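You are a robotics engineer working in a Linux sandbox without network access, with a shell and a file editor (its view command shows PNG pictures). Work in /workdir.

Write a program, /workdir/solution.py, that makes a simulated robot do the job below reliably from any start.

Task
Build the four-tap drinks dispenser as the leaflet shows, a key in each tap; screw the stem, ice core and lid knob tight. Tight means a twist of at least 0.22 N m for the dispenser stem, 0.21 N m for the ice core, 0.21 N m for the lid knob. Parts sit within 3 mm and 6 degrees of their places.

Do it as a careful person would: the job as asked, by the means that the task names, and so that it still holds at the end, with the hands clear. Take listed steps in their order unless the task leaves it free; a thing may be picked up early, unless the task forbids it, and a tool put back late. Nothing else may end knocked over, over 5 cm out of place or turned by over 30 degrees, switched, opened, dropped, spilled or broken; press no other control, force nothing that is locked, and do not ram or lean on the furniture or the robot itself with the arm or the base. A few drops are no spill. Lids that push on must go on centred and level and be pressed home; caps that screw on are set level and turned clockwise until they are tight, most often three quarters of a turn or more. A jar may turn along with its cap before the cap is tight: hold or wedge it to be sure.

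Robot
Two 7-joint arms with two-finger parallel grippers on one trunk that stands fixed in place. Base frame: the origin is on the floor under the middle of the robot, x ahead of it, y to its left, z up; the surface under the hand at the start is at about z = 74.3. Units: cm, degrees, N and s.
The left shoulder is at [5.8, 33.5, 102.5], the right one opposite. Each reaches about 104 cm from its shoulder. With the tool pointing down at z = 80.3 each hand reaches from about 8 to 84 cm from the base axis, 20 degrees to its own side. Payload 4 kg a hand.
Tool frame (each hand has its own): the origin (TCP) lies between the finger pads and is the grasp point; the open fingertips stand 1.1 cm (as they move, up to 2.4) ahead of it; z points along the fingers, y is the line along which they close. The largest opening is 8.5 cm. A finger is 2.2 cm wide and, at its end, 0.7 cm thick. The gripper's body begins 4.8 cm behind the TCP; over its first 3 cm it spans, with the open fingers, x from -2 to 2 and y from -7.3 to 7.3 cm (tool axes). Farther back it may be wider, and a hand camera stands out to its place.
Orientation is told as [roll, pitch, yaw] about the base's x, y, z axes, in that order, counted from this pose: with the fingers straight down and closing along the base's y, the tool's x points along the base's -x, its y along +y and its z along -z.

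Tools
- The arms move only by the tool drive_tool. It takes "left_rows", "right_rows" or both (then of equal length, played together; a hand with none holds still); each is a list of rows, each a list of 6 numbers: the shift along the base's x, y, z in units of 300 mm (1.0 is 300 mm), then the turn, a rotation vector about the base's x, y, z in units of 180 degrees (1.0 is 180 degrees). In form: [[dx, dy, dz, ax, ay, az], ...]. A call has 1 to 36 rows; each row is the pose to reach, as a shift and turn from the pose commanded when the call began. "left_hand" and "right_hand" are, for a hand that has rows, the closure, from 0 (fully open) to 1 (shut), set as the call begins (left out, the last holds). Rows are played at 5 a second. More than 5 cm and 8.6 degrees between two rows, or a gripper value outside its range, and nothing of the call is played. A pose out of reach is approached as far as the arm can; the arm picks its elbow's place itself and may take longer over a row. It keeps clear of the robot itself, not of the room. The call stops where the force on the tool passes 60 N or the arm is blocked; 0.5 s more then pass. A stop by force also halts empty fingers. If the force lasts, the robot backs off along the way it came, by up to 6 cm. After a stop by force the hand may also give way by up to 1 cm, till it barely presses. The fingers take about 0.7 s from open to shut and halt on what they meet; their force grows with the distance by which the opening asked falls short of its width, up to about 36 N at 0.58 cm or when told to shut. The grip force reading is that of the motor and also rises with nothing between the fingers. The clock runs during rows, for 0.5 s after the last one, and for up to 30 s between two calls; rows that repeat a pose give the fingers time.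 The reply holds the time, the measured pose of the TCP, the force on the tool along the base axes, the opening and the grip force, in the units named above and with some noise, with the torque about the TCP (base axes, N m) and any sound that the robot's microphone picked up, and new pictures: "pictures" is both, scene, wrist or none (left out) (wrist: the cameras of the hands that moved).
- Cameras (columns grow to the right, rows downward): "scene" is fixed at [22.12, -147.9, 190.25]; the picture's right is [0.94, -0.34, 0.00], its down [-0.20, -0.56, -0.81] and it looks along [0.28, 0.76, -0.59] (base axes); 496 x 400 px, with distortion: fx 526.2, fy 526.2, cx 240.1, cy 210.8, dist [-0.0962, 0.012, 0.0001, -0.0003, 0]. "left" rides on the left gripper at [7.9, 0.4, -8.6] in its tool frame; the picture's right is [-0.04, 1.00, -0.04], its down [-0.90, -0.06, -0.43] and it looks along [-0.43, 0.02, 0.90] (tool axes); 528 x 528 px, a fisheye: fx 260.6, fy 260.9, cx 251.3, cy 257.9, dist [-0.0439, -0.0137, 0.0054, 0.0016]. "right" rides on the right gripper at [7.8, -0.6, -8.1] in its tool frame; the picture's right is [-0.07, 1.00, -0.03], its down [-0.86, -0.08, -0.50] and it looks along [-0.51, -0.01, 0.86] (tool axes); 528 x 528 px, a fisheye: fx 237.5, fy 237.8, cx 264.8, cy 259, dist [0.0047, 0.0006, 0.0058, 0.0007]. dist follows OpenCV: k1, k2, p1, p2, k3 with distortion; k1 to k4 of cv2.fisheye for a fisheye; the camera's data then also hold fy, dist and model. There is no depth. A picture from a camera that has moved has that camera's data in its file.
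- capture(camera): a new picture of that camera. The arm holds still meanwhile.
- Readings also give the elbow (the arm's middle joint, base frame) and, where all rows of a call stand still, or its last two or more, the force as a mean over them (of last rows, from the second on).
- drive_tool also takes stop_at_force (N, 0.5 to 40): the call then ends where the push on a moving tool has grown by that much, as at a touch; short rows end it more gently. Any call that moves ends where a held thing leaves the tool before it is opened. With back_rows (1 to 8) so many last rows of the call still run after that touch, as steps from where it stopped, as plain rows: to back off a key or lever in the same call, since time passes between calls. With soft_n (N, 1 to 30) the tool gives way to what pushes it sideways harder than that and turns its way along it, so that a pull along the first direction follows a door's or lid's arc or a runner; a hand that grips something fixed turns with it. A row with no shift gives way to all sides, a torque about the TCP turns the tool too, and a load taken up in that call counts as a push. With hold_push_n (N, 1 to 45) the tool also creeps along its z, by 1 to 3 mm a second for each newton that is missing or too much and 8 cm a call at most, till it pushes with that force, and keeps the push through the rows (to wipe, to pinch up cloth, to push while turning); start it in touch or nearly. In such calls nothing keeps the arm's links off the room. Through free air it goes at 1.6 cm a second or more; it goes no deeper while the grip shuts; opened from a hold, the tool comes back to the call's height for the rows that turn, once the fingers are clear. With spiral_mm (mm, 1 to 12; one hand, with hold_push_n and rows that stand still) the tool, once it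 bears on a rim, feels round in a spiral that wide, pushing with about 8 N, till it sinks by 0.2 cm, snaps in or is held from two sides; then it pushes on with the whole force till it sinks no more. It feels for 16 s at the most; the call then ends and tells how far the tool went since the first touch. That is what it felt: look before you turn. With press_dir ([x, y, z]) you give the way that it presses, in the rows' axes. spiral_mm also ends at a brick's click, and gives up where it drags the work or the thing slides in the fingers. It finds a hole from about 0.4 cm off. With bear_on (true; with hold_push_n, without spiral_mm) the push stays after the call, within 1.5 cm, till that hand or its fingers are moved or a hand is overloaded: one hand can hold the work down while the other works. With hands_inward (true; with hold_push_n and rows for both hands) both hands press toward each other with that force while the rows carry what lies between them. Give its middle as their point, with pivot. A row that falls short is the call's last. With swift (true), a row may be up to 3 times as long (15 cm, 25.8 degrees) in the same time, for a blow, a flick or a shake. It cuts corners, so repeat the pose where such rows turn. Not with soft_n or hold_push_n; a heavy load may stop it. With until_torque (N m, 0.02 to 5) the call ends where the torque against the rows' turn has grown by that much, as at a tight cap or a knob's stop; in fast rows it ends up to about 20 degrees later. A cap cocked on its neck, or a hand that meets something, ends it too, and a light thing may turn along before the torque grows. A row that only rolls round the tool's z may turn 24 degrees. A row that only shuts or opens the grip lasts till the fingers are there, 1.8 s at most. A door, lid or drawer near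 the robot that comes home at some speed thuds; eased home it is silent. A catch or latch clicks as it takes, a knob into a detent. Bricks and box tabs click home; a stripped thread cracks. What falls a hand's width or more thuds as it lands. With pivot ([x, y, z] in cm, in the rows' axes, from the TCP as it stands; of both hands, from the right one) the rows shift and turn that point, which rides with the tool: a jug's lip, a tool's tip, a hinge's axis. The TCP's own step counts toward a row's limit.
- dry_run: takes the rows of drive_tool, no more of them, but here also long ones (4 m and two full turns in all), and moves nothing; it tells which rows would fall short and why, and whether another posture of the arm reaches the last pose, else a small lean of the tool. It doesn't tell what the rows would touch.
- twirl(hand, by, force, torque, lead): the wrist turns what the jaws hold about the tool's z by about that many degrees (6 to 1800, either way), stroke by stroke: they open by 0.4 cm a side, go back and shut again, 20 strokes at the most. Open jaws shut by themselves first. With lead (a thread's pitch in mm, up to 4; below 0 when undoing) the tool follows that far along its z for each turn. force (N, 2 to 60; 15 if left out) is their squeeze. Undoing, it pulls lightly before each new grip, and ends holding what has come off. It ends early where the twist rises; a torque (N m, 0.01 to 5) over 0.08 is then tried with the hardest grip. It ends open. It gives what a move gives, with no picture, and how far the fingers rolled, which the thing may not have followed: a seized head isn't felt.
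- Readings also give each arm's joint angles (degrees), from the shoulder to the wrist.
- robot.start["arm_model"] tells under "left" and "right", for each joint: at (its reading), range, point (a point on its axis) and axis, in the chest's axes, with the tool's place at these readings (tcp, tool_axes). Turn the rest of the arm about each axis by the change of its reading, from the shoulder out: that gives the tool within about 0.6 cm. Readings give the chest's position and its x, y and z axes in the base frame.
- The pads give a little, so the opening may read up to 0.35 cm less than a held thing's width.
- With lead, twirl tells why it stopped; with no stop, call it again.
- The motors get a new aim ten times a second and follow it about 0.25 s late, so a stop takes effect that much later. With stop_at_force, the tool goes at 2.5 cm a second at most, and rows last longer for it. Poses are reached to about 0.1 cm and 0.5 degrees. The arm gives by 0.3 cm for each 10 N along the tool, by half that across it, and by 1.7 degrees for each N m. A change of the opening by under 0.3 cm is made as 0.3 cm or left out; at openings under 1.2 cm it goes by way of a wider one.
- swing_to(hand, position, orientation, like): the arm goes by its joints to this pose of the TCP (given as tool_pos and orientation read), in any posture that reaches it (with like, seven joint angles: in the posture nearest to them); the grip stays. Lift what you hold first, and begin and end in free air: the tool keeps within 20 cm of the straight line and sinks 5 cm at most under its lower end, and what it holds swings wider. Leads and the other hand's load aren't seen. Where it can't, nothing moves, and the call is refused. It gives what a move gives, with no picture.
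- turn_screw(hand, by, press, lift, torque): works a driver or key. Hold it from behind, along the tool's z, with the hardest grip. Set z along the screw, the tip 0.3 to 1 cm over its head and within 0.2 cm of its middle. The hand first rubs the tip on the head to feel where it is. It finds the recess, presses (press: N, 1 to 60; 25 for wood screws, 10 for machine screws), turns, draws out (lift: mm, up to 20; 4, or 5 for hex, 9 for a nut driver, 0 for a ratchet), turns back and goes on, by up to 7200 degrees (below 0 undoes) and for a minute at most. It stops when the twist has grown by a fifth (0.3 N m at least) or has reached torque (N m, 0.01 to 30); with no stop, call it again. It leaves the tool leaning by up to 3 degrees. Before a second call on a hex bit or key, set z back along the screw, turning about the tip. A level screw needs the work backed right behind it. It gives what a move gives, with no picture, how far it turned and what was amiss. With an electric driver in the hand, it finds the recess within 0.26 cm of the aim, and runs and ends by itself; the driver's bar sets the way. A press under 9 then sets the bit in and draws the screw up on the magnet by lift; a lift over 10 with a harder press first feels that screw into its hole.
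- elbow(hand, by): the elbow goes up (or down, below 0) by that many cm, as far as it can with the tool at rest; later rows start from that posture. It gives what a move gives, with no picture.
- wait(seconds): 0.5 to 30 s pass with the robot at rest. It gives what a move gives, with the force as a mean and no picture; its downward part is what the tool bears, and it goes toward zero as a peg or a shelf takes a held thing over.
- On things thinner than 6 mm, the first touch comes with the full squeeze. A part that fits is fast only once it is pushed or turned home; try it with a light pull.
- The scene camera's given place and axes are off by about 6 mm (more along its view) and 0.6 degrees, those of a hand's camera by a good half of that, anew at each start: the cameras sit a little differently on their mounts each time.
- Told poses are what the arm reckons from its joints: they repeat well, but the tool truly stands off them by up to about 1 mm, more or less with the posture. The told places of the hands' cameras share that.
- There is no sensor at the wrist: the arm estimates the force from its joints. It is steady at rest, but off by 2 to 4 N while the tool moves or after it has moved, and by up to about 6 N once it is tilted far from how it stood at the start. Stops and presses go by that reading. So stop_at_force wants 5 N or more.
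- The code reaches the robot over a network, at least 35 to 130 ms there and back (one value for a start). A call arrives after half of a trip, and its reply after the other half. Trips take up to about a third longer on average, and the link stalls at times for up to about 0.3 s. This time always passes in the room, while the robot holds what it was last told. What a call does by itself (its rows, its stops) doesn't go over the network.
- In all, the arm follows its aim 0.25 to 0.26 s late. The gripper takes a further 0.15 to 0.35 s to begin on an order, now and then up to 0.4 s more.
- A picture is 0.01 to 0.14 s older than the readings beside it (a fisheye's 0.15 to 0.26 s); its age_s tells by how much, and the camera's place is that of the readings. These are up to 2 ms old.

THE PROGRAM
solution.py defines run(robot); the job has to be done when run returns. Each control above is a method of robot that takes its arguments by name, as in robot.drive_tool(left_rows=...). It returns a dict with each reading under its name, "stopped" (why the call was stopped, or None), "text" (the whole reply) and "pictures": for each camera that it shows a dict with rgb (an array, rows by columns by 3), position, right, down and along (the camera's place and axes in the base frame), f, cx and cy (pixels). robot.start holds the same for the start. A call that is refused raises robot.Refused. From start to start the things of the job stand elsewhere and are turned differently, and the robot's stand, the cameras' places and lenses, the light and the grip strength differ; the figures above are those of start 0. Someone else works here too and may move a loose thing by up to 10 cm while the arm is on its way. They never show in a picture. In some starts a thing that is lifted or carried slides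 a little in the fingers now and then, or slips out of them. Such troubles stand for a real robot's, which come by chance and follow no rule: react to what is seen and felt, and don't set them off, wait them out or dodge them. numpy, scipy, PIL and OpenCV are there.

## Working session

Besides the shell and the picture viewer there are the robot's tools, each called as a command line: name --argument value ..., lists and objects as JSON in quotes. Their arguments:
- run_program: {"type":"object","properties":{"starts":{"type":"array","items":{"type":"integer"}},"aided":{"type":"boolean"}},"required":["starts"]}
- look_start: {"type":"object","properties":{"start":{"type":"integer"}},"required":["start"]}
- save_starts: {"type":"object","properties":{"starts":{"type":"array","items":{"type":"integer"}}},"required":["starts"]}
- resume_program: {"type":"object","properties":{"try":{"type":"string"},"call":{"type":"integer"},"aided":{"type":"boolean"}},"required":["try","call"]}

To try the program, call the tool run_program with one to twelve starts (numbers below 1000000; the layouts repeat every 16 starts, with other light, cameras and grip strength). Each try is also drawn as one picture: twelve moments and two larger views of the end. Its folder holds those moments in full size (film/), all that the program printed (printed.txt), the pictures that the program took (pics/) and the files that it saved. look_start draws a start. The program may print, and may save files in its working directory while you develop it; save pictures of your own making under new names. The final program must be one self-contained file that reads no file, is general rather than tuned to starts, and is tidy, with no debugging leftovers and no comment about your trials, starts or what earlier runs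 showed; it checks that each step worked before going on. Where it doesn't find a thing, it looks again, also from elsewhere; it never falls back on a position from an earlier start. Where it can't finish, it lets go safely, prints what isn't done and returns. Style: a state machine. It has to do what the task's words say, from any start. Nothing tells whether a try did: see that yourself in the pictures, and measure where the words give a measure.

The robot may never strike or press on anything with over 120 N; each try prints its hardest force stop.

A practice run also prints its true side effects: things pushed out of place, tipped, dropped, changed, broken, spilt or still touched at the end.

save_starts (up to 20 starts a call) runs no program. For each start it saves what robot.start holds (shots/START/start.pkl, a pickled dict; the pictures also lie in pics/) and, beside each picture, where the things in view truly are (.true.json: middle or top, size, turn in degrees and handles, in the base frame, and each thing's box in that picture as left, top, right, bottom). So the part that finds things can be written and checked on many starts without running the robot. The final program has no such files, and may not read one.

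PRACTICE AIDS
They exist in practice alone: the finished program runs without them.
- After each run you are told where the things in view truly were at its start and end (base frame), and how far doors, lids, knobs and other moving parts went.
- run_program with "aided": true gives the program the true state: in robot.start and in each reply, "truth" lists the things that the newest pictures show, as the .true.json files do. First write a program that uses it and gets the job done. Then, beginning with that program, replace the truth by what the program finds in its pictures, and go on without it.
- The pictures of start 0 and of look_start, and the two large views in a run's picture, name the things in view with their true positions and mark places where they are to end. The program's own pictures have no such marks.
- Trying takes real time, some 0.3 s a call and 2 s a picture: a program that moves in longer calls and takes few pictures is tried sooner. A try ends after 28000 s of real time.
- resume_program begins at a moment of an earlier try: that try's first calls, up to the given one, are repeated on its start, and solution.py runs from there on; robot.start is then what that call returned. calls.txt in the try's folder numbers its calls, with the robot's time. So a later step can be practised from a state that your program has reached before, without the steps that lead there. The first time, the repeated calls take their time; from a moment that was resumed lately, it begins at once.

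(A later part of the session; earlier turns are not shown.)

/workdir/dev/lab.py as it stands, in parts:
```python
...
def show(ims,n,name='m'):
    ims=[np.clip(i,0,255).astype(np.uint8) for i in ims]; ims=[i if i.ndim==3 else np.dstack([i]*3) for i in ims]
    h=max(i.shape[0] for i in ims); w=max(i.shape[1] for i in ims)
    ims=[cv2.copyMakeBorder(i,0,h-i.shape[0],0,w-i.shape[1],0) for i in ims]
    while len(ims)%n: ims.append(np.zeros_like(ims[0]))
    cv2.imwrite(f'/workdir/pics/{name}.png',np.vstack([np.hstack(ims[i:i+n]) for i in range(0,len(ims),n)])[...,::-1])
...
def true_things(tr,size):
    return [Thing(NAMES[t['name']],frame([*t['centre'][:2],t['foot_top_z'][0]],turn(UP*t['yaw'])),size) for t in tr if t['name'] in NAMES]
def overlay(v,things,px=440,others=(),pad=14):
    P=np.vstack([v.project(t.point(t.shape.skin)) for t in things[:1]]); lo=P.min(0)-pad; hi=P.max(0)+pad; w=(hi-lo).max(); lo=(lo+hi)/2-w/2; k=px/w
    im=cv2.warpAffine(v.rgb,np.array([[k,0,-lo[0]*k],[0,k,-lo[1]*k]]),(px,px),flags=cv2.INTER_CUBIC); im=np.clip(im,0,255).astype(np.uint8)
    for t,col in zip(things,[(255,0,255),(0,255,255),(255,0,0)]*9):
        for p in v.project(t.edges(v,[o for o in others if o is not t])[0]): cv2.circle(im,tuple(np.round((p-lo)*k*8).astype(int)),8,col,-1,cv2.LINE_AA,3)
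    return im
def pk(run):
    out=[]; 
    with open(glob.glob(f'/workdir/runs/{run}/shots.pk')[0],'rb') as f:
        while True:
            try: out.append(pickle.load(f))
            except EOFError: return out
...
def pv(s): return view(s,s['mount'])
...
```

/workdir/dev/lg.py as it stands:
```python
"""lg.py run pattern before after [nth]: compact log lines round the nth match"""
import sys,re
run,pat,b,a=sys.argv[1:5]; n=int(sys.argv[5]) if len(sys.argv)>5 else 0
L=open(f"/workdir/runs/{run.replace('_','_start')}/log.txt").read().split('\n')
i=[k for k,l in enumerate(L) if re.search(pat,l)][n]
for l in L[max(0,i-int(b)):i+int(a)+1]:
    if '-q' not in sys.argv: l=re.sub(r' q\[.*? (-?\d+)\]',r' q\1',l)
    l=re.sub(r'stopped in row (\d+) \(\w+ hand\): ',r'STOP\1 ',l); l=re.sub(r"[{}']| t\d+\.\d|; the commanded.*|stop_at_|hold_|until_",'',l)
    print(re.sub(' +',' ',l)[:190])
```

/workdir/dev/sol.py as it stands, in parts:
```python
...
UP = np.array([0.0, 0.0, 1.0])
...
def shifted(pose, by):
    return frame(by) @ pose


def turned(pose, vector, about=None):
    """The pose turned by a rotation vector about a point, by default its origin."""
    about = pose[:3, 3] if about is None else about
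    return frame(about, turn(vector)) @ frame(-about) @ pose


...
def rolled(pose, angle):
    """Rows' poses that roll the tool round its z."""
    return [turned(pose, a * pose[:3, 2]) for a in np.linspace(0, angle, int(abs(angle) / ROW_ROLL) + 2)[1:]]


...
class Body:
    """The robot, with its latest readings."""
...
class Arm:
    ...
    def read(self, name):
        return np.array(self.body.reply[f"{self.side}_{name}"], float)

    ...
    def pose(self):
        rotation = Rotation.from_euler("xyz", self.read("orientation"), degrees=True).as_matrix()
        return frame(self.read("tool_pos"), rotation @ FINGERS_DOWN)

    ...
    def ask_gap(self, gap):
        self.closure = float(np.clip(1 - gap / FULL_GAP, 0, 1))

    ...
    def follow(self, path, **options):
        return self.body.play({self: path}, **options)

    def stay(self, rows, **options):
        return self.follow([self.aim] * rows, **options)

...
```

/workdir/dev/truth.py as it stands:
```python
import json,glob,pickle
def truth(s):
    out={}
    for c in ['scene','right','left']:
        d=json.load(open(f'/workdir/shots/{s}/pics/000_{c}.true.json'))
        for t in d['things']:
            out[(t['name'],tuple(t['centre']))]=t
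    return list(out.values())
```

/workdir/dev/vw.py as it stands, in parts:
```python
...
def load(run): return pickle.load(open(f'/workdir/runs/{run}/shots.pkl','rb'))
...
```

View /workdir/pics/m.png

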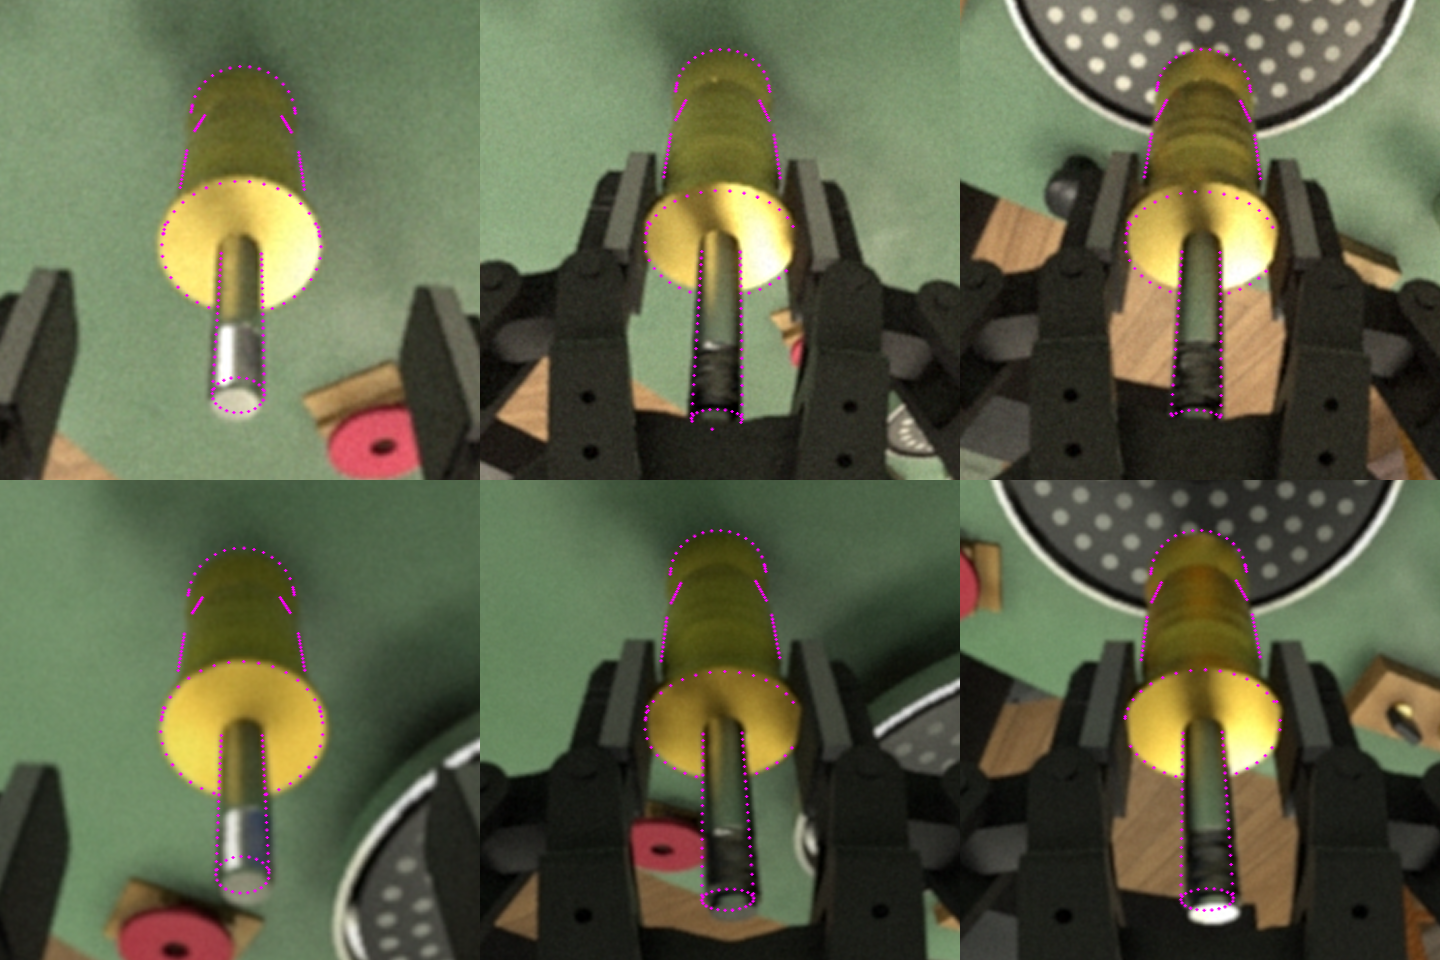

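```bash
cd /workdir; grep -H SLID runs/019*/log.txt | cut -c10-200; grep -h "hold v" runs/019*/log.txt | grep -v SLID | awk '{$2="";$1=""; print}' | sort | tr -s ' ' | paste - - - | cut -c1-170 | head -20; python dev/lg.py 019_3 '!! lift' 3 3; python dev/lg.py 019_3 '!! lower' 7 7;  grep -E "^PLAN|FIND|^!!" runs/019_start0/log.txt | head -12 | cut -c1-120; grep -H -E "fit .* m0\.[012]" runs/019*/log.txt | cut -c10-120
```

```text
start0/log.txt:   hold v16 foot m0.41 err[-0.17  0.07 -0.  ] tilt 10 SLID m0.67 d[ 0.04  0.01 -0.09] a[0.   9.99 0.  ] err[-0.16  0.06  0.1 ] tilt 10
start0/log.txt:   hold v36 stem m0.42 err[ 0.01 -0.19 -0.09] tilt 0 SLID m0.69 d[ 0.04  0.06 -0.25] a[ 0.   -1.03 -0.  ] err[-0.06 -0.2   0.16] tilt 0
start1/log.txt:   hold v16 foot m0.45 err[ 0.07 -0.1   0.06] tilt 12 SLID m0.69 d[-0.1  -0.01  0.01] a[ 0.   11.96 -0.  ] err[-0.03 -0.15  0.05] tilt 12
start1/log.txt:   hold v36 stem m0.30 err[ 0.15  0.13 -0.13] tilt 0 SLID m0.47 d[ 0.68 -0.   -0.54] a[0.   2.35 0.  ] err[-0.07 -0.49  0.43] tilt 0
start3/log.txt:   hold v22 foot m0.30 err[-0.06 -0.09  0.52] tilt 0 SLID m0.68 d[-0.1  -0.01  0.52] a[ 0.   -0.02  0.  ] err[-0.07 -0.09 -0.01] tilt 0
start3/log.txt:   hold v28 drip pan m0.36 err[-0.31 -0.55  0.02] tilt 1 SLID m0.76 d[-0.16 -0.07  0.85] a[ 3.25 -6.11 -0.01] err[ 0.08 -0.48 -0.75] tilt 1
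start3/log.txt:   hold v29 drip pan m0.30 err[-0.26 -0.57  0.16] tilt 7 SLID m0.75 d[-0.46 -0.12  0.98] a[ 3.18 -0.37  0.01] err[ 0.09 -0.49 -0.86] tilt 7
start3/log.txt:   hold v43 stem m0.30 err[ 0.13 -0.03 -0.62] tilt 1 SLID m0.45 d[-0.62 -0.    0.18] a[-0.    5.96  0.  ] err[ 0.56  0.42 -0.8 ] tilt 1
start4/log.txt:   hold v16 foot m0.23 err[ 0.04 -0.1   0.14] tilt 23 SLID m0.40 d[ 0.36 -0.02 -0.22] a[-0.   12.04 -0.  ] err[0.42 0.08 0.12] tilt 23
start9/log.txt:   hold v21 foot m0.39 err[-0.02 -0.01 -0.05] tilt 6 SLID m0.69 d[ 0.08 -0.   -0.18] a[-0.    4.94 -0.  ] err[ 0.03 -0.    0.14] tilt 6
start9/log.txt:   hold v27 drip pan m0.69 err[-0.11  0.02  0.05] tilt 1 SLID m0.81 d[-0.05 -0.05  0.14] a[-0.55  0.06 -0.  ] err[-0.06  0.01 -0.1 ] tilt 1
start9/log.txt:   hold v39 stem m0.31 err[ 0.05 -0.02 -0.66] tilt 4 SLID m0.45 d[-0.11  0.02 -0.09] a[ 0.   -5.81  0.  ] err[ 0.16 -0.02 -0.57] tilt 4
 drip grid m0.51 err[ 0.13 -0.02 -0.05] tilt 0	 drip grid m0.59 err[ 0.06 0.02 -0.11] tilt 0	 drip grid m0.62 err[-0.03 -0.04 -0. ] tilt 0
 drip grid m0.62 err[-0.03 -0.12 0.06] tilt 0	 drip grid m0.64 err[-0.06 -0.06 -0.1 ] tilt 0	 drip grid m0.64 err[-0.07 -0.01 -0.06] tilt 0
 drip grid m0.66 err[-0.11 -0.17 0.08] tilt 0	 drip grid m0.66 err[-0.16 -0.11 0.07] tilt 0	 drip grid m0.69 err[-0.07 -0.07 0.06] tilt 0
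 drip grid m0.77 err[-0.01 -0.01 0.02] tilt 0	 drip pan m0.67 err[-0.14 0.05 0.03] tilt 0	 drip pan m0.68 err[ 0.09 -0.49 -0.26] tilt 1
 drip pan m0.73 err[-0.03 0. 0.13] tilt 1	 drip pan m0.81 err[-0.05 -0.02 -0.01] tilt 0	 drip pan m0.82 err[0.02 0.08 0.12] tilt 1
 drip pan m0.84 err[-0.07 -0.08 0.09] tilt 0	 drip pan m0.86 err[-0.03 -0.15 -0.01] tilt 0	 drip pan m0.86 err[-0.12 -0.07 0.04] tilt 0
 foot m0.64 err[-0.03 -0.09 -0.09] tilt 0	 foot m0.70 err[-0.14 -0.11 0.07] tilt 0	 foot m0.73 err[-0.1 -0.16 0.06] tilt 0
 lid m0.68 err[-0.01 0.01 -0.02] tilt 0	 lid m0.70 err[ 0.01 0.03 -0.05] tilt 0	 stem m0.22 err[ 0.1 0.13 -0.29] tilt 0
 stem m0.25 err[ 0.03 -0.05 -0.6 ] tilt 4	 stem m0.26 err[ 0.01 -0.01 -0.61] tilt 1	 stem m0.29 err[-0.01 0. -0.61] tilt 2
 stem m0.30 err[ 0.1 -0.08 -0.61] tilt 1	 stem m0.32 err[ 0.01 0.05 -0.64] tilt 2	 stem m0.34 err[-0.07 -0.34 0.2 ] tilt 0
 stem m0.39 err[-0.08 -0.4 0.21] tilt 0	 stem m0.44 err[ 0.02 -0.34 0.23] tilt 0	 stem m0.45 err[-0.06 -0.19 -0.05] tilt 0
 stem m0.47 err[-0.03 -0.18 -0.1 ] tilt 0	 stem m0.53 err[ 0.13 -0.08 -0.09] tilt 0	 stem m0.56 err[ 0.21 0.06 -0.07] tilt 0
 stem m0.57 err[ 0.07 -0.09 0.08] tilt 1	 stem m0.57 err[ 0.08 -0.06 -0.01] tilt 1	 stem m0.62 err[ 0.14 -0.06 0.06] tilt 1
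 stem m0.62 err[ 0.14 0.19 -0.09] tilt 0	 stem m0.63 err[ 0.09 -0.02 -0.12] tilt 0	 stem m0.66 err[ 0.12 0.02 -0.02] tilt 0
 stem m0.66 err[-0.09 -0.15 0.19] tilt 0	 stem m0.67 err[0.06 0.02 0.01] tilt 1	 stem m0.73 err[ 0.15 0.06 -0.07] tilt 0
 c14 r 6 [71.96 -22.5 77.97] [0.1 10.1 -164.8] F[-0.4 0.7 1.7] T[0.09 -0.08 0.18] g2.16/40.5 q-6 
 fit v[15] foot m0.67 d[-0.03 -0.06 0. ] err[-0.04 -0.13 -0.08] tilt 0
 c15 r 4 [72.0 -22.54 81.57] [0.1 10.2 -164.9] F[-1.6 -0.1 -0.3] T[0.26 -0.27 0.35] g0.0/28.9 q-5 STOP4 the held thing left the tool
!! lift foot: Slipped(it slipped out of the fingers)
 c16 r 4 [72.01 -22.55 81.57] [0.2 10.2 -164.9] F[-1.7 -0.2 -0.2] T[0.21 -0.26 0.36] g4.0/0.1 q-5 
 c17 r 3 [71.98 -22.58 85.61] [0.1 10.3 -164.9] F[-1.0 0.0 -1.1] T[0.24 -0.37 0.04] g4.0/0.0 q-4 
 RECOVER -> PLAN cpu 0
 c37 l 4 [82.01 5.59 80.18] [-0.2 37.9 -165.3] F[1.1 -0.2 -0.4] T[0.09 0.41 0.24] g0.41/36.7 q-63 
 hold v27 drip pan m0.68 err[ 0.09 -0.49 -0.26] tilt 1
 c38 l 20 [51.91 -14.4 82.86] [-0.2 37.9 180.0] F[1.2 0.9 0.6] T[0.19 0.25 0.29] g0.32/34.9 q-89 
 hold v28 drip pan m0.36 err[-0.31 -0.55 0.02] tilt 1 SLID m0.76 d[-0.16 -0.07 0.85] a[ 3.25 -6.11 -0.01] err[ 0.08 -0.48 -0.75] tilt 1
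 fit v[28] foot m0.53 d[ 0.14 -0.06 0. ] err[ 0.12 -0.09 -0.08] tilt 0
 c39 l 8 [63.71 -14.42 82.74] [3.0 44.2 179.7] F[1.5 -0.4 -0.5] T[0.17 0.15 0.07] g0.32/35.7 q-86 
 c40 l 24 force: 6 [63.7 -14.59 78.85] [4.8 44.4 -179.2] F[0.7 -1.0 3.7] T[-0.24 0.38 -0.13] g0.32/35.4 q-90 STOP23 the force on the tool changed by as much as was asked
!! lower drip pan: Setback(it caught on the way down)
 c41 l 3 [63.69 -14.42 82.92] [2.9 44.4 179.6] F[0.7 0.2 -0.3] T[0.14 0.23 0.05] g0.32/35.1 q-85 
 RECOVER -> AIM cpu 0
 c42 l 13 [49.69 -14.34 83.04] [2.2 43.9 179.4] F[0.7 1.2 0.3] T[0.03 0.3 0.13] g0.27/34.3 q-100 
 hold v29 drip pan m0.30 err[-0.26 -0.57 0.16] tilt 7 SLID m0.75 d[-0.46 -0.12 0.98] a[ 3.18 -0.37 0.01] err[ 0.09 -0.49 -0.86] tilt 7
 fit v[29] foot m0.58 d[ 0. -0.01 0. ] err[ 0.12 -0.1 -0.08] tilt 0
 c43 l 8 [63.73 -14.26 83.38] [5.8 44.5 179.4] F[0.5 -0.6 0.8] T[0.33 0.31 0.12] g0.27/34.6 q-86 
 c44 l 24 force: 6 [63.77 -14.42 78.91] [6.7 44.8 -179.6] F[3.6 -1.7 3.3] T[-0.14 0.07 0.37] g0.32/35.4 q-91 
PLAN foot right [71.33 -7.88 74.36] -> spot [ 57.   -62.    74.36] tilt 10 cost 0.1
!! lift foot: Setback('the right arm was stopped: stopped in row 4 (right hand): the arm was blocked; the commanded pose
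!! aim foot: Setback('the right arm was stopped: stopped in row 8 (right hand): the arm was blocked; the commanded pose 
PLAN drip pan right [ 75.32 -27.56  74.36] -> seat [ 56.99 -62.05  75.91] tilt 10 cost 0.1
PLAN drip grid right [73.28 10.77 74.36] -> seat [ 57.1  -62.13  76.21] tilt 30 cost 0.8
PLAN stem right [55.24 10.37 74.36] -> seat [ 57.09 -62.05  78.43] tilt 0 cost 0.3
!! screw stem: Setback('it did not get tight')
!! aim stem: Setback('the right arm was stopped: stopped in row 11 (right hand): the arm was blocked; the commanded pose
!! aim stem: Setback('the right arm was stopped: stopped in row 8 (right hand): the arm was blocked; the commanded pose 
!! aim stem: Setback('the right arm was stopped: stopped in row 8 (right hand): the arm was blocked; the commanded pose 
!! lower stem: Setback('it caught on the way down')
!! lower stem: Setback('it caught on the way down')
start3/log.txt:   fit v[42] foot m0.15 d[ 0.39  0.12 -0.  ] err[-2.19 -3.15 -2.68] tilt 1
```

```bash
cd /workdir/dev; cat > t_x.py <<'EOF'
from lab import *
ims=[]
S=pk('019_start3')
for n in (25,26,28):
    s=S[n]; t=[t for t in true_things(s['truth'],s['size']) if t.kind=='drip pan']; print([x for x in s['truth'] if x['name']=='drip pan'][0],s['z']); ims.append(overlay(pv(s),t,640,pad=10))
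show(ims,3)
EOF
python t_x.py | cut -c1-200; python lg.py 019_3 'fit v.26' 4 0
```

```text
{'name': 'drip pan', 'centre': [85.5, -1.6, 74.5], 'size': [16.3, 16.3, 1.5], 'yaw': -67.0, 'tilt': 0, 'foot_top_z': [73.8, 75.3]} 73.6874682054149
{'name': 'drip pan', 'centre': [85.1, -1.7, 74.7], 'size': [16.3, 16.3, 1.5], 'yaw': -69.0, 'tilt': 1, 'foot_top_z': [73.7, 75.6]} 73.6874682054149
{'name': 'drip pan', 'centre': [53.4, -22.3, 80.6], 'size': [16.3, 16.3, 1.5], 'yaw': -80.0, 'tilt': 1, 'foot_top_z': [79.6, 81.5]} 73.6874682054149
 fit v[25] drip pan m0.81 d[-0.02 -0.01 0. ] err[-0.05 -0.1 -0.08] tilt 0
 c34 l 4 [81.97 5.61 80.61] [0.0 38.0 -164.8] F[-0.2 -0.2 1.3] T[0.22 0.01 0.21] g2.28/0.1 q-63 
 c35 l 3 force: 12 [81.98 5.59 76.66] [0.0 38.0 -164.8] F[1.5 -0.4 1.8] T[0.21 0.23 0.38] g2.28/0.1 q-65 
 c36 l 6 [81.94 5.61 76.67] [-0.3 38.0 -165.4] F[1.5 -0.2 1.1] T[0.35 0.26 0.3] g0.41/35.6 q-65 
 fit v[26] drip pan m0.70 d[-0.23 -0.56 0. ] err[ 0.12 -0.57 -0.28] tilt 1
```

View /workdir/pics/m.png

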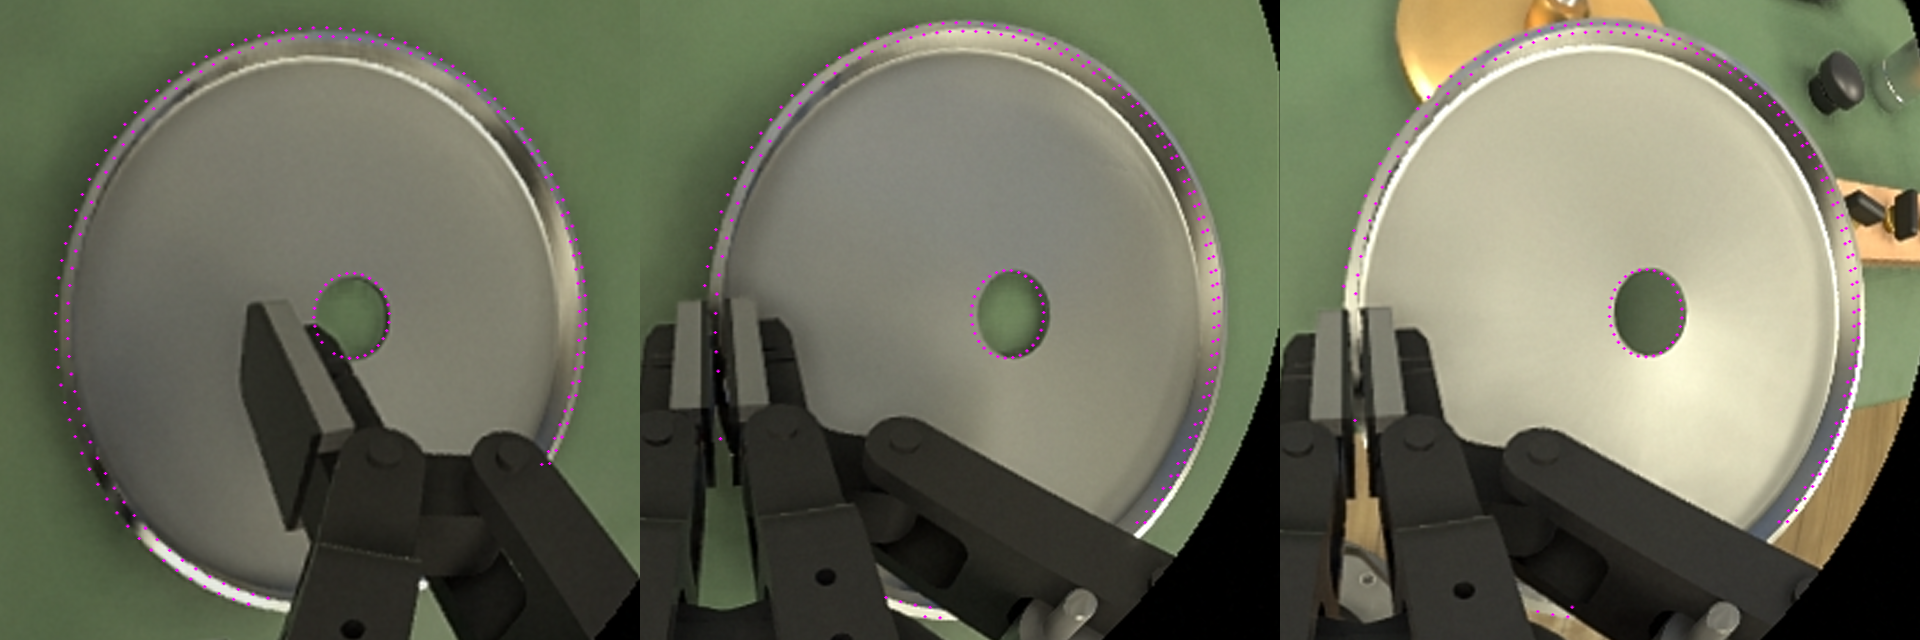

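```bash
cd /workdir && cat > dev/x_screw.py <<'EOF'
def run(robot):
    np.set_printoptions(precision=2,suppress=True,linewidth=200)
    import pickle
    robot.start['arm_model']=pickle.load(open('/workdir/shots/0/start.pkl','rb'))['arm_model'] if 'arm_model' not in robot.start else robot.start['arm_model']
    body=Body(robot); log=open('log.txt','w',buffering=1); arm=body.arms[1]
    def T(tag):
        t=[t for t in robot.capture(camera='right')['truth'] if t['name'] in('dispenser stem','drip grid')]
        print(tag,arm.pose[:3,3],'F',arm.read('ft_force'),'Tz',arm.read('ft_torque')[2],'q7',arm.read('joint angles')[6],[(x['centre'],x['yaw'],x['tilt']) for x in t][::-1],file=log); return t
    c=np.array(T('start')[-1]['centre']); arm.ask_gap(0)
    for k in range(5):
        P=arm.aim; arm.follow([shifted(P,z*UP) for z in (.2,.4,.6,.6)]); T(' pull'); arm.follow([shifted(P,z*UP) for z in (.4,.2,0,0)])
        arm.follow([turned(arm.aim,-a*UP,c) for a in np.linspace(0,40,7)],hold_push_n=5); T(40*k+40)
    arm.ask_gap(5.5); arm.stay(8); T('open')
    for k in range(2): arm.follow(rolled(arm.aim,-200)); T('back')
EOF
cat dev/sol.py dev/x_screw.py > solution.py; python -c "
import pickle; print(pickle.load(open('/workdir/shots/0/start.pkl','rb'))['arm_model']['right']['range'])"
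```

```text
[[-175.0, 175.0], [-126.0, 126.0], [-175.0, 175.0], [2.0, 145.0], [-175.0, 175.0], [-117.0, 117.0], [-175.0, 175.0]]
```

resume_program --try "019_start2" --call 51 --aided true

```text
start 2: the program ran to its end; ended at 193 s after 32 calls; force stops 0; side effects: none; picture: runs/020_start2/film.png
truly, at the start (base frame, cm): dispenser foot middle [70.6, -26.4, 76.7], turned -80.0 degrees; drip pan middle [83.8, -6.2, 74.8], turned -98.0 degrees; drip grid middle [70.2, -45.9, 75.1], turned -101.0 degrees; tap ring middle [72.3, 6.8, 75.8], turned -49.0 degrees; tap key middle [53.8, -40.1, 76.2], turned 64.0 degrees; tap key middle [53.0, -44.2, 76.2], turned 19.0 degrees; tap key middle [52.2, -48.3, 76.2], turned -17.0 degrees; tap key middle [51.4, -52.4, 76.2], turned -10.0 degrees; rubber seal middle [54.9, -15.7, 75.3], turned 103.0 degrees; glass globe middle [86.3, 10.3, 78.0], turned -87.0 degrees; strainer ring middle [57.9, -65.6, 74.8], turned -94.0 degrees; dispenser lid middle [72.0, -67.2, 75.8], turned -126.0 degrees; dispenser stem middle [68.1, -11.0, 79.7], turned -121.0 degrees; ice core middle [57.1, -48.7, 79.9], turned -76.0 degrees; lid knob middle [50.8, -32.0, 75.5], turned -114.0 degrees; seal rest middle [55.0, -15.9, 74.5], turned -84.0 degrees
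truly, at the end (base frame, cm): dispenser foot middle [65.2, -25.8, 76.7], turned -79.0 degrees; drip pan middle [65.2, -25.7, 76.3], turned -62.0 degrees; drip grid middle [65.2, -25.8, 76.9], turned -90.0 degrees; tap ring middle [72.3, 6.8, 75.8], turned -49.0 degrees; tap key middle [53.8, -40.1, 76.2], turned 64.0 degrees; tap key middle [53.0, -44.2, 76.2], turned 19.0 degrees; tap key middle [52.2, -48.3, 76.2], turned -17.0 degrees; tap key middle [51.4, -52.4, 76.2], turned -10.0 degrees; rubber seal middle [54.9, -15.7, 75.3], turned 103.0 degrees; glass globe middle [86.3, 10.3, 78.0], turned -87.0 degrees; strainer ring middle [57.9, -65.6, 74.8], turned -94.0 degrees; dispenser lid middle [72.0, -67.2, 75.8], turned -126.0 degrees; dispenser stem middle [65.2, -25.8, 84.0], turned 24.0 degrees; ice core middle [57.1, -48.7, 79.9], turned -76.0 degrees; lid knob middle [50.8, -32.0, 75.5], turned -114.0 degrees; seal rest middle [55.0, -15.9, 74.5], turned -84.0 degrees
```

```bash
cd /workdir && cat runs/020*/log.txt | tr -s ' '
```

```text
start [ 65.18 -25.75 85.71] F [-2. 2.4 -0.7] Tz -0.11 q7 -6.1 [([65.2, -25.8, 84.1], -136.0, 0), ([65.2, -25.8, 76.9], -90.0, 0)]
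 pull [ 65.07 -25.84 86.25] F [-2.9 2.7 -3.2] Tz -0.15 q7 -5.5 [([65.1, -25.9, 84.6], -136.0, 1), ([65.1, -25.8, 76.9], -90.0, 0)]
40 [ 65.16 -25.76 85.71] F [-2.8 0.7 1.8] Tz -0.01 q7 -40.4 [([65.2, -25.8, 84.1], -176.0, 0), ([65.1, -25.8, 76.9], -90.0, 0)]
 pull [ 65.16 -25.77 85.71] F [-0.2 1.4 -9.5] Tz -0.07 q7 -40.4 [([65.2, -25.8, 84.1], -176.0, 0), ([65.1, -25.8, 76.9], -90.0, 0)]
80 [ 65.15 -25.78 85.69] F [-5.6 -0.4 4.1] Tz -0.04 q7 -74.4 [([65.2, -25.8, 84.1], 144.0, 0), ([65.1, -25.8, 76.9], -90.0, 0)]
 pull [ 65.15 -25.78 85.69] F [-2.4 0.3 -4.8] Tz -0.07 q7 -74.4 [([65.2, -25.8, 84.1], 144.0, 0), ([65.2, -25.8, 76.9], -90.0, 0)]
120 [ 65.13 -25.78 85.68] F [-8.2 0.7 1.5] Tz 0.03 q7 -108.2 [([65.2, -25.8, 84.0], 105.0, 0), ([65.2, -25.8, 76.9], -90.0, 0)]
 pull [ 65.13 -25.78 85.68] F [-5.1 1.2 -7.3] Tz 0.02 q7 -108.2 [([65.2, -25.8, 84.0], 105.0, 0), ([65.2, -25.8, 76.9], -90.0, 0)]
160 [ 65.12 -25.77 85.66] F [-8.7 -2.2 2.4] Tz 0.09 q7 -142.6 [([65.2, -25.8, 84.0], 65.0, 0), ([65.2, -25.8, 76.9], -90.0, 0)]
 pull [ 65.12 -25.77 85.66] F [-6.1 -1.9 -4.9] Tz 0.09 q7 -142.7 [([65.2, -25.8, 84.0], 65.0, 0), ([65.2, -25.8, 76.9], -90.0, 0)]
200 [ 65.12 -25.73 85.64] F [-8.1 -1.3 3.3] Tz 0.02 q7 -176.4 [([65.2, -25.8, 84.0], 24.0, 0), ([65.2, -25.8, 76.9], -90.0, 0)]
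open [ 65.11 -25.73 85.64] F [-1.5 1.4 1. ] Tz -0.05 q7 -176.3 [([65.2, -25.8, 84.0], 24.0, 0), ([65.2, -25.8, 76.9], -90.0, 0)]
back [ 65.36 -25.67 85.2 ] F [-1.1 1.4 -1.4] Tz -0.1 q7 -17.4 [([65.2, -25.8, 84.0], 24.0, 0), ([65.2, -25.8, 76.9], -90.0, 0)]
back [ 65.25 -25.62 85.14] F [-2.5 0.8 -1.5] Tz 0.04 q7 168.1 [([65.2, -25.8, 84.0], 24.0, 0), ([65.2, -25.8, 76.9], -90.0, 0)]
```

```bash
cd /workdir; for s in 0 1 3; do python dev/lg.py 019_$s 'until_torque' 0 33 | grep -A1 "torque:" | grep -v "^--" | awk '{printf "%s%s", $0, (NR%2?" || ":"\n")}' | sed 's/push_n: 5 torque: 0.4//; s/|| *c[0-9]* r 4 \[[^]]*\] \[[^]]*\]/||/' | cut -c1-200; echo; done
```

```text
 c60 r 13  [57.12 -61.94 85.67] [-0.1 -0.4 27.5] F[-2.0 0.6 3.2] T[-0.07 0.12 -0.03] g3.36/36.2 q-129 stops so far: 2 || F[0.1 0.7 -1.0] T[-0.1 0.04 -0.04] g4.35/0.0 q-129 stops so far: 2
 c65 r 14  [57.12 -61.97 85.31] [0.0 0.0 27.2] F[-0.6 2.0 3.4] T[0.01 0.32 -0.12] g3.36/36.2 q-126 stops so far: 2 || F[0.8 1.1 -0.7] T[-0.07 0.26 -0.13] g4.35/0.1 q-126 stops so far: 2
 c70 r 14  [57.08 -61.98 85.17] [0.1 0.0 25.8] F[0.2 1.0 6.4] T[0.1 0.4 -0.02] g3.36/35.7 q-124 stops so far: 2 || F[-1.2 1.6 0.0] T[-0.14 0.06 -0.06] g4.35/0.0 q-124 stops so far: 2
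 c75 r 13  [57.06 -61.99 85.16] [0.1 0.3 25.7] F[1.6 -1.0 4.8] T[0.61 0.28 -0.04] g3.36/35.7 q-124 stops so far: 2 || F[-1.3 0.7 -0.5] T[0.27 -0.26 -0.05] g4.35/0.0 q-124 stops so far: 2
 c80 r 13  [57.04 -61.97 85.15] [-0.3 0.0 26.2] F[4.4 -3.5 4.2] T[0.53 0.35 -0.2] g3.33/35.0 q-123 stops so far: 2 || F[0.8 0.0 -0.1] T[0.16 0.0 -0.16] g4.44/0.1 q-123 stops so far: 2
 c85 r 13  [57.08 -61.96 85.17] [-0.1 0.6 25.9] F[3.1 -2.5 3.0] T[0.33 0.43 -0.16] g3.36/35.7 q-124 stops so far: 2 || F[0.1 0.3 -0.9] T[0.05 0.15 -0.13] g4.35/0.2 q-124 stops so far: 2
 c90 r 13  [57.02 -61.94 85.14] [-0.7 0.1 26.7] F[5.1 -3.6 5.2] T[0.51 0.61 -0.24] g3.36/35.7 q-124 stops so far: 2 || !! screw stem: Setback(it did not get tight)

 c63 r 13  [61.22 -12.65 86.25] [0.0 -0.1 70.4] F[-6.4 -1.1 3.5] T[0.09 -0.45 -0.09] g3.52/34.3 q-124 stops so far: 2 || F[-1.2 0.1 -0.2] T[0.12 -0.16 -0.12] g4.52/0.0 q-124 stops so far: 2
 c68 r 13  [61.19 -12.7 85.91] [-0.2 -0.2 73.7] F[-4.1 2.7 3.7] T[-0.01 -0.08 0.0] g3.48/35.7 q-126 stops so far: 2 || F[-1.8 -0.4 -0.5] T[0.11 -0.2 -0.03] g4.48/0.0 q-126 stops so far: 2
 c73 r 13  [61.18 -12.74 85.88] [-0.3 -0.4 77.3] F[-2.4 3.6 3.6] T[0.15 -0.05 -0.16] g3.52/34.1 q-129 stops so far: 2 || F[-1.9 -0.5 -0.9] T[0.05 -0.08 -0.22] g4.52/0.0 q-129 stops so far: 2
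 c78 r 14  [61.14 -12.89 85.82] [-0.4 -0.1 76.8] F[-1.9 4.6 6.4] T[0.27 -0.35 -0.1] g3.52/34.9 q-127 stops so far: 2 || F[-0.4 -0.5 0.5] T[0.29 -0.15 -0.13] g4.52/0.1 q-127 stops so far: 2
 c83 r 14  [61.14 -12.91 85.83] [-0.5 -0.2 75.9] F[-1.4 4.9 4.1] T[-0.09 -0.16 -0.06] g3.48/34.5 q-125 stops so far: 2 || F[-0.7 0.0 -1.3] T[0.19 -0.02 -0.06] g4.48/0.1 q-125 stops so far: 2
 c88 r 13  [61.13 -12.96 85.82] [-0.4 -0.1 76.3] F[-2.3 3.2 5.3] T[0.01 -0.23 -0.19] g3.52/34.7 q-126 stops so far: 2 || F[-2.1 -0.7 -1.5] T[0.16 -0.22 -0.16] g4.52/0.1 q-126 stops so far: 2
 c93 r 14  [61.13 -12.94 85.82] [0.1 -0.1 74.0] F[-0.2 3.1 4.8] T[0.32 -0.01 -0.08] g3.52/34.8 q-124 stops so far: 2 || !! screw stem: Setback(it did not get tight)

 c73 r 13  [65.18 -22.85 84.84] [0.0 -0.1 62.0] F[-4.2 -4.0 4.5] T[0.41 -0.04 0.17] g3.25/39.6 q-128  || F[-1.5 -1.8 -0.2] T[0.39 -0.08 0.14] g4.35/0.0 q-128 
 c78 r 14  [65.15 -22.91 84.49] [0.0 -0.1 63.0] F[-2.8 -0.9 5.8] T[0.04 -0.01 -0.14] g3.28/39.3 q-127  || F[-0.7 1.0 0.4] T[0.02 -0.21 -0.17] g4.35/0.0 q-127 
 c83 r 13  [65.14 -22.96 84.25] [-0.1 0.1 65.0] F[-2.3 -3.0 5.0] T[0.24 -0.16 0.24] g3.28/39.9 q-128  || F[-0.9 -0.8 -0.1] T[0.36 -0.16 0.13] g4.28/0.0 q-128 
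 c88 r 14  [65.13 -23.01 84.23] [-0.1 -0.1 63.0] F[-0.9 -4.9 5.5] T[0.43 0.02 0.0] g3.25/39.5 q-126  || F[-0.8 -1.2 1.2] T[0.37 -0.22 -0.04] g4.35/0.1 q-126 
 c93 r 14  [65.13 -22.98 84.22] [-0.2 0.0 62.1] F[-2.2 -5.5 4.7] T[0.29 0.26 0.16] g3.28/39.7 q-124  || F[-0.4 0.1 -0.8] T[0.22 -0.08 0.16] g4.35/0.0 q-124 
 c98 r 13  [65.1 -23.06 84.22] [0.2 0.6 64.5] F[-2.3 -8.3 7.3] T[0.36 0.62 0.27] g3.28/40.0 q-127  || F[0.9 -0.7 0.1] T[0.31 0.26 0.23] g4.28/0.1 q-127 
 c103 r 14  [65.22 -22.82 84.18] [0.0 0.3 64.6] F[-0.5 -9.4 6.3] T[0.6 0.37 0.09] g3.25/39.7 q-126  || !! screw stem: Setback(it did not get tight)
```

```bash
cd /workdir; for r in 019_1 019_2 019_9 014_6; do python dev/lg.py $r 'fit.*foot' 0 6 1 -q | grep -E "^ c" | cut -c1-150; echo; done; python dev/lg.py 019_3 'hold v22' 4 2 0 -q | cut -c1-150
```

```text
 c15 r 4 [66.49 -15.64 78.78] [-0.9 -2.9 -150.2] F[0.6 -0.1 -14.7] T[0.11 -0.02 -0.01] g2.36/35.5 q[6 62 -25 56 23 69 2] STOP4 the arm was blocked
 c16 r 2 [66.17 -15.67 79.01] [-1.3 -3.7 -150.1] F[-1.0 -0.4 -15.0] T[0.25 -0.04 0.07] g2.36/34.9 q[6 62 -25 55 23 70 2] stops so far: 1
 c17 r 16 [61.68 -15.01 80.41] [-4.6 -10.9 -149.9] F[-2.5 -1.0 -18.4] T[0.05 -0.28 -0.15] g2.36/34.7 q[7 62 -26 55 20 79 1] STOP8 the arm was blocked

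 c13 r 4 [70.55 -26.51 82.22] [-0.2 -0.1 -165.1] F[-1.8 0.7 -0.6] T[-0.03 -0.18 0.05] g3.99/0.0 q[-3 60 -23 53 20 70 -1] 
 c14 r 3 force: 12 [70.52 -26.45 78.15] [0.2 0.1 -165.1] F[-1.5 0.0 0.6] T[0.03 -0.26 0.15] g3.99/0.1 q[-3 63 -22 55 21 65 -2] 
 c15 r 6 [70.59 -26.42 78.17] [0.1 0.1 -164.6] F[-0.4 1.1 -0.7] T[-0.04 0.03 0.26] g2.24/39.5 q[-3 63 -22 55 21 65 -2] 
 c16 r 4 [70.62 -26.48 81.63] [0.1 0.1 -165.0] F[-1.2 0.9 -13.7] T[-0.14 -0.19 -0.18] g2.24/40.0 q[-2 60 -22 53 20 69 -1] 

 c25 r 4 [73.33 -22.17 78.76] [-0.4 7.5 -165.0] F[-1.3 -1.7 -0.6] T[0.26 0.54 0.12] g2.27/38.9 q[1 61 -18 57 18 57 -3] STOP4 the arm was blocked
 c26 r 2 [73.08 -22.16 78.77] [-0.5 7.0 -164.9] F[1.8 -0.8 -10.4] T[0.29 0.26 0.08] g2.27/38.9 q[1 61 -18 57 18 57 -3] stops so far: 1
 c27 r 13 [65.02 -29.02 82.67] [-0.5 9.8 -165.2] F[1.2 -0.3 -16.5] T[0.05 0.27 -0.09] g2.27/39.1 q[-8 46 -19 84 17 43 0] stops so far: 1

 c14 r 5 [66.16 -27.77 80.32] [0.0 -0.4 -165.0] F[1.2 -0.8 -16.3] T[0.07 0.2 0.12] g2.18/36.6 q[-2 54 -14 68 14 60 1] 
 c15 r 3 [66.14 -27.86 78.87] [0.3 -0.3 -165.0] F[-1.1 0.5 -16.1] T[-0.07 0.01 0.08] g2.18/37.1 q[-2 55 -14 69 14 58 1] 
 c16 r 5 force: 6 [66.29 -27.82 78.4] [0.0 0.2 -165.6] F[2.1 -1.2 -12.6] T[0.38 0.24 0.01] g2.18/37.1 q[-2 56 -14 69 14 57 1] 
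 c17 r 3 [66.25 -27.8 78.19] [0.0 0.2 -165.6] F[-1.4 -0.8 -1.3] T[0.11 -0.22 0.07] g3.44/0.0 q[-2 56 -14 69 14 56 1] 
 c18 r 4 [66.24 -27.86 82.18] [0.0 0.3 -165.6] F[0.5 0.2 -1.4] T[-0.06 0.08 0.18] g3.48/0.0 q[-3 53 -16 67 14 61 0] 

 fit v[20] foot m0.68 d[-0.03 -0. 0. ] err[-0.06 -0.06 -0.08] tilt 0
 c25 r 4 [71.51 -22.66 81.48] [-0.1 9.7 -165.0] F[-0.5 -0.8 -14.4] T[0.26 -0.15 0.16] g2.16/39.5 q[-2 56 -23 66 22 53 -7] 
 hold v21 foot m0.64 err[-0.03 -0.09 -0.09] tilt 0
 c26 r 16 [64.78 -22.96 80.99] [-0.1 9.8 -165.0] F[-0.8 -0.4 -12.9] T[0.17 -0.01 0.21] g2.16/39.4 q[-3 48 -22 83 23 43 -12] 
 hold v22 foot m0.30 err[-0.06 -0.09 0.52] tilt 0 SLID m0.68 d[-0.1 -0.01 0.52] a[ 0. -0.02 0. ] err[-0.07 -0.09 -0.01] tilt 0
 c27 r 3 [64.82 -22.96 80.54] [-0.2 10.0 -165.0] F[-1.0 -0.6 -12.9] T[0.33 -0.25 0.15] g2.16/39.7 q[-3 49 -22 84 23 42 -12] 
 c28 r 12 force: 6 [64.95 -22.99 78.6] [-0.1 10.1 -165.0] F[-2.1 -0.3 -8.0] T[0.11 -0.11 0.0] g2.16/39.6 q[-3 50 -21 84 24 39 -12] 
```

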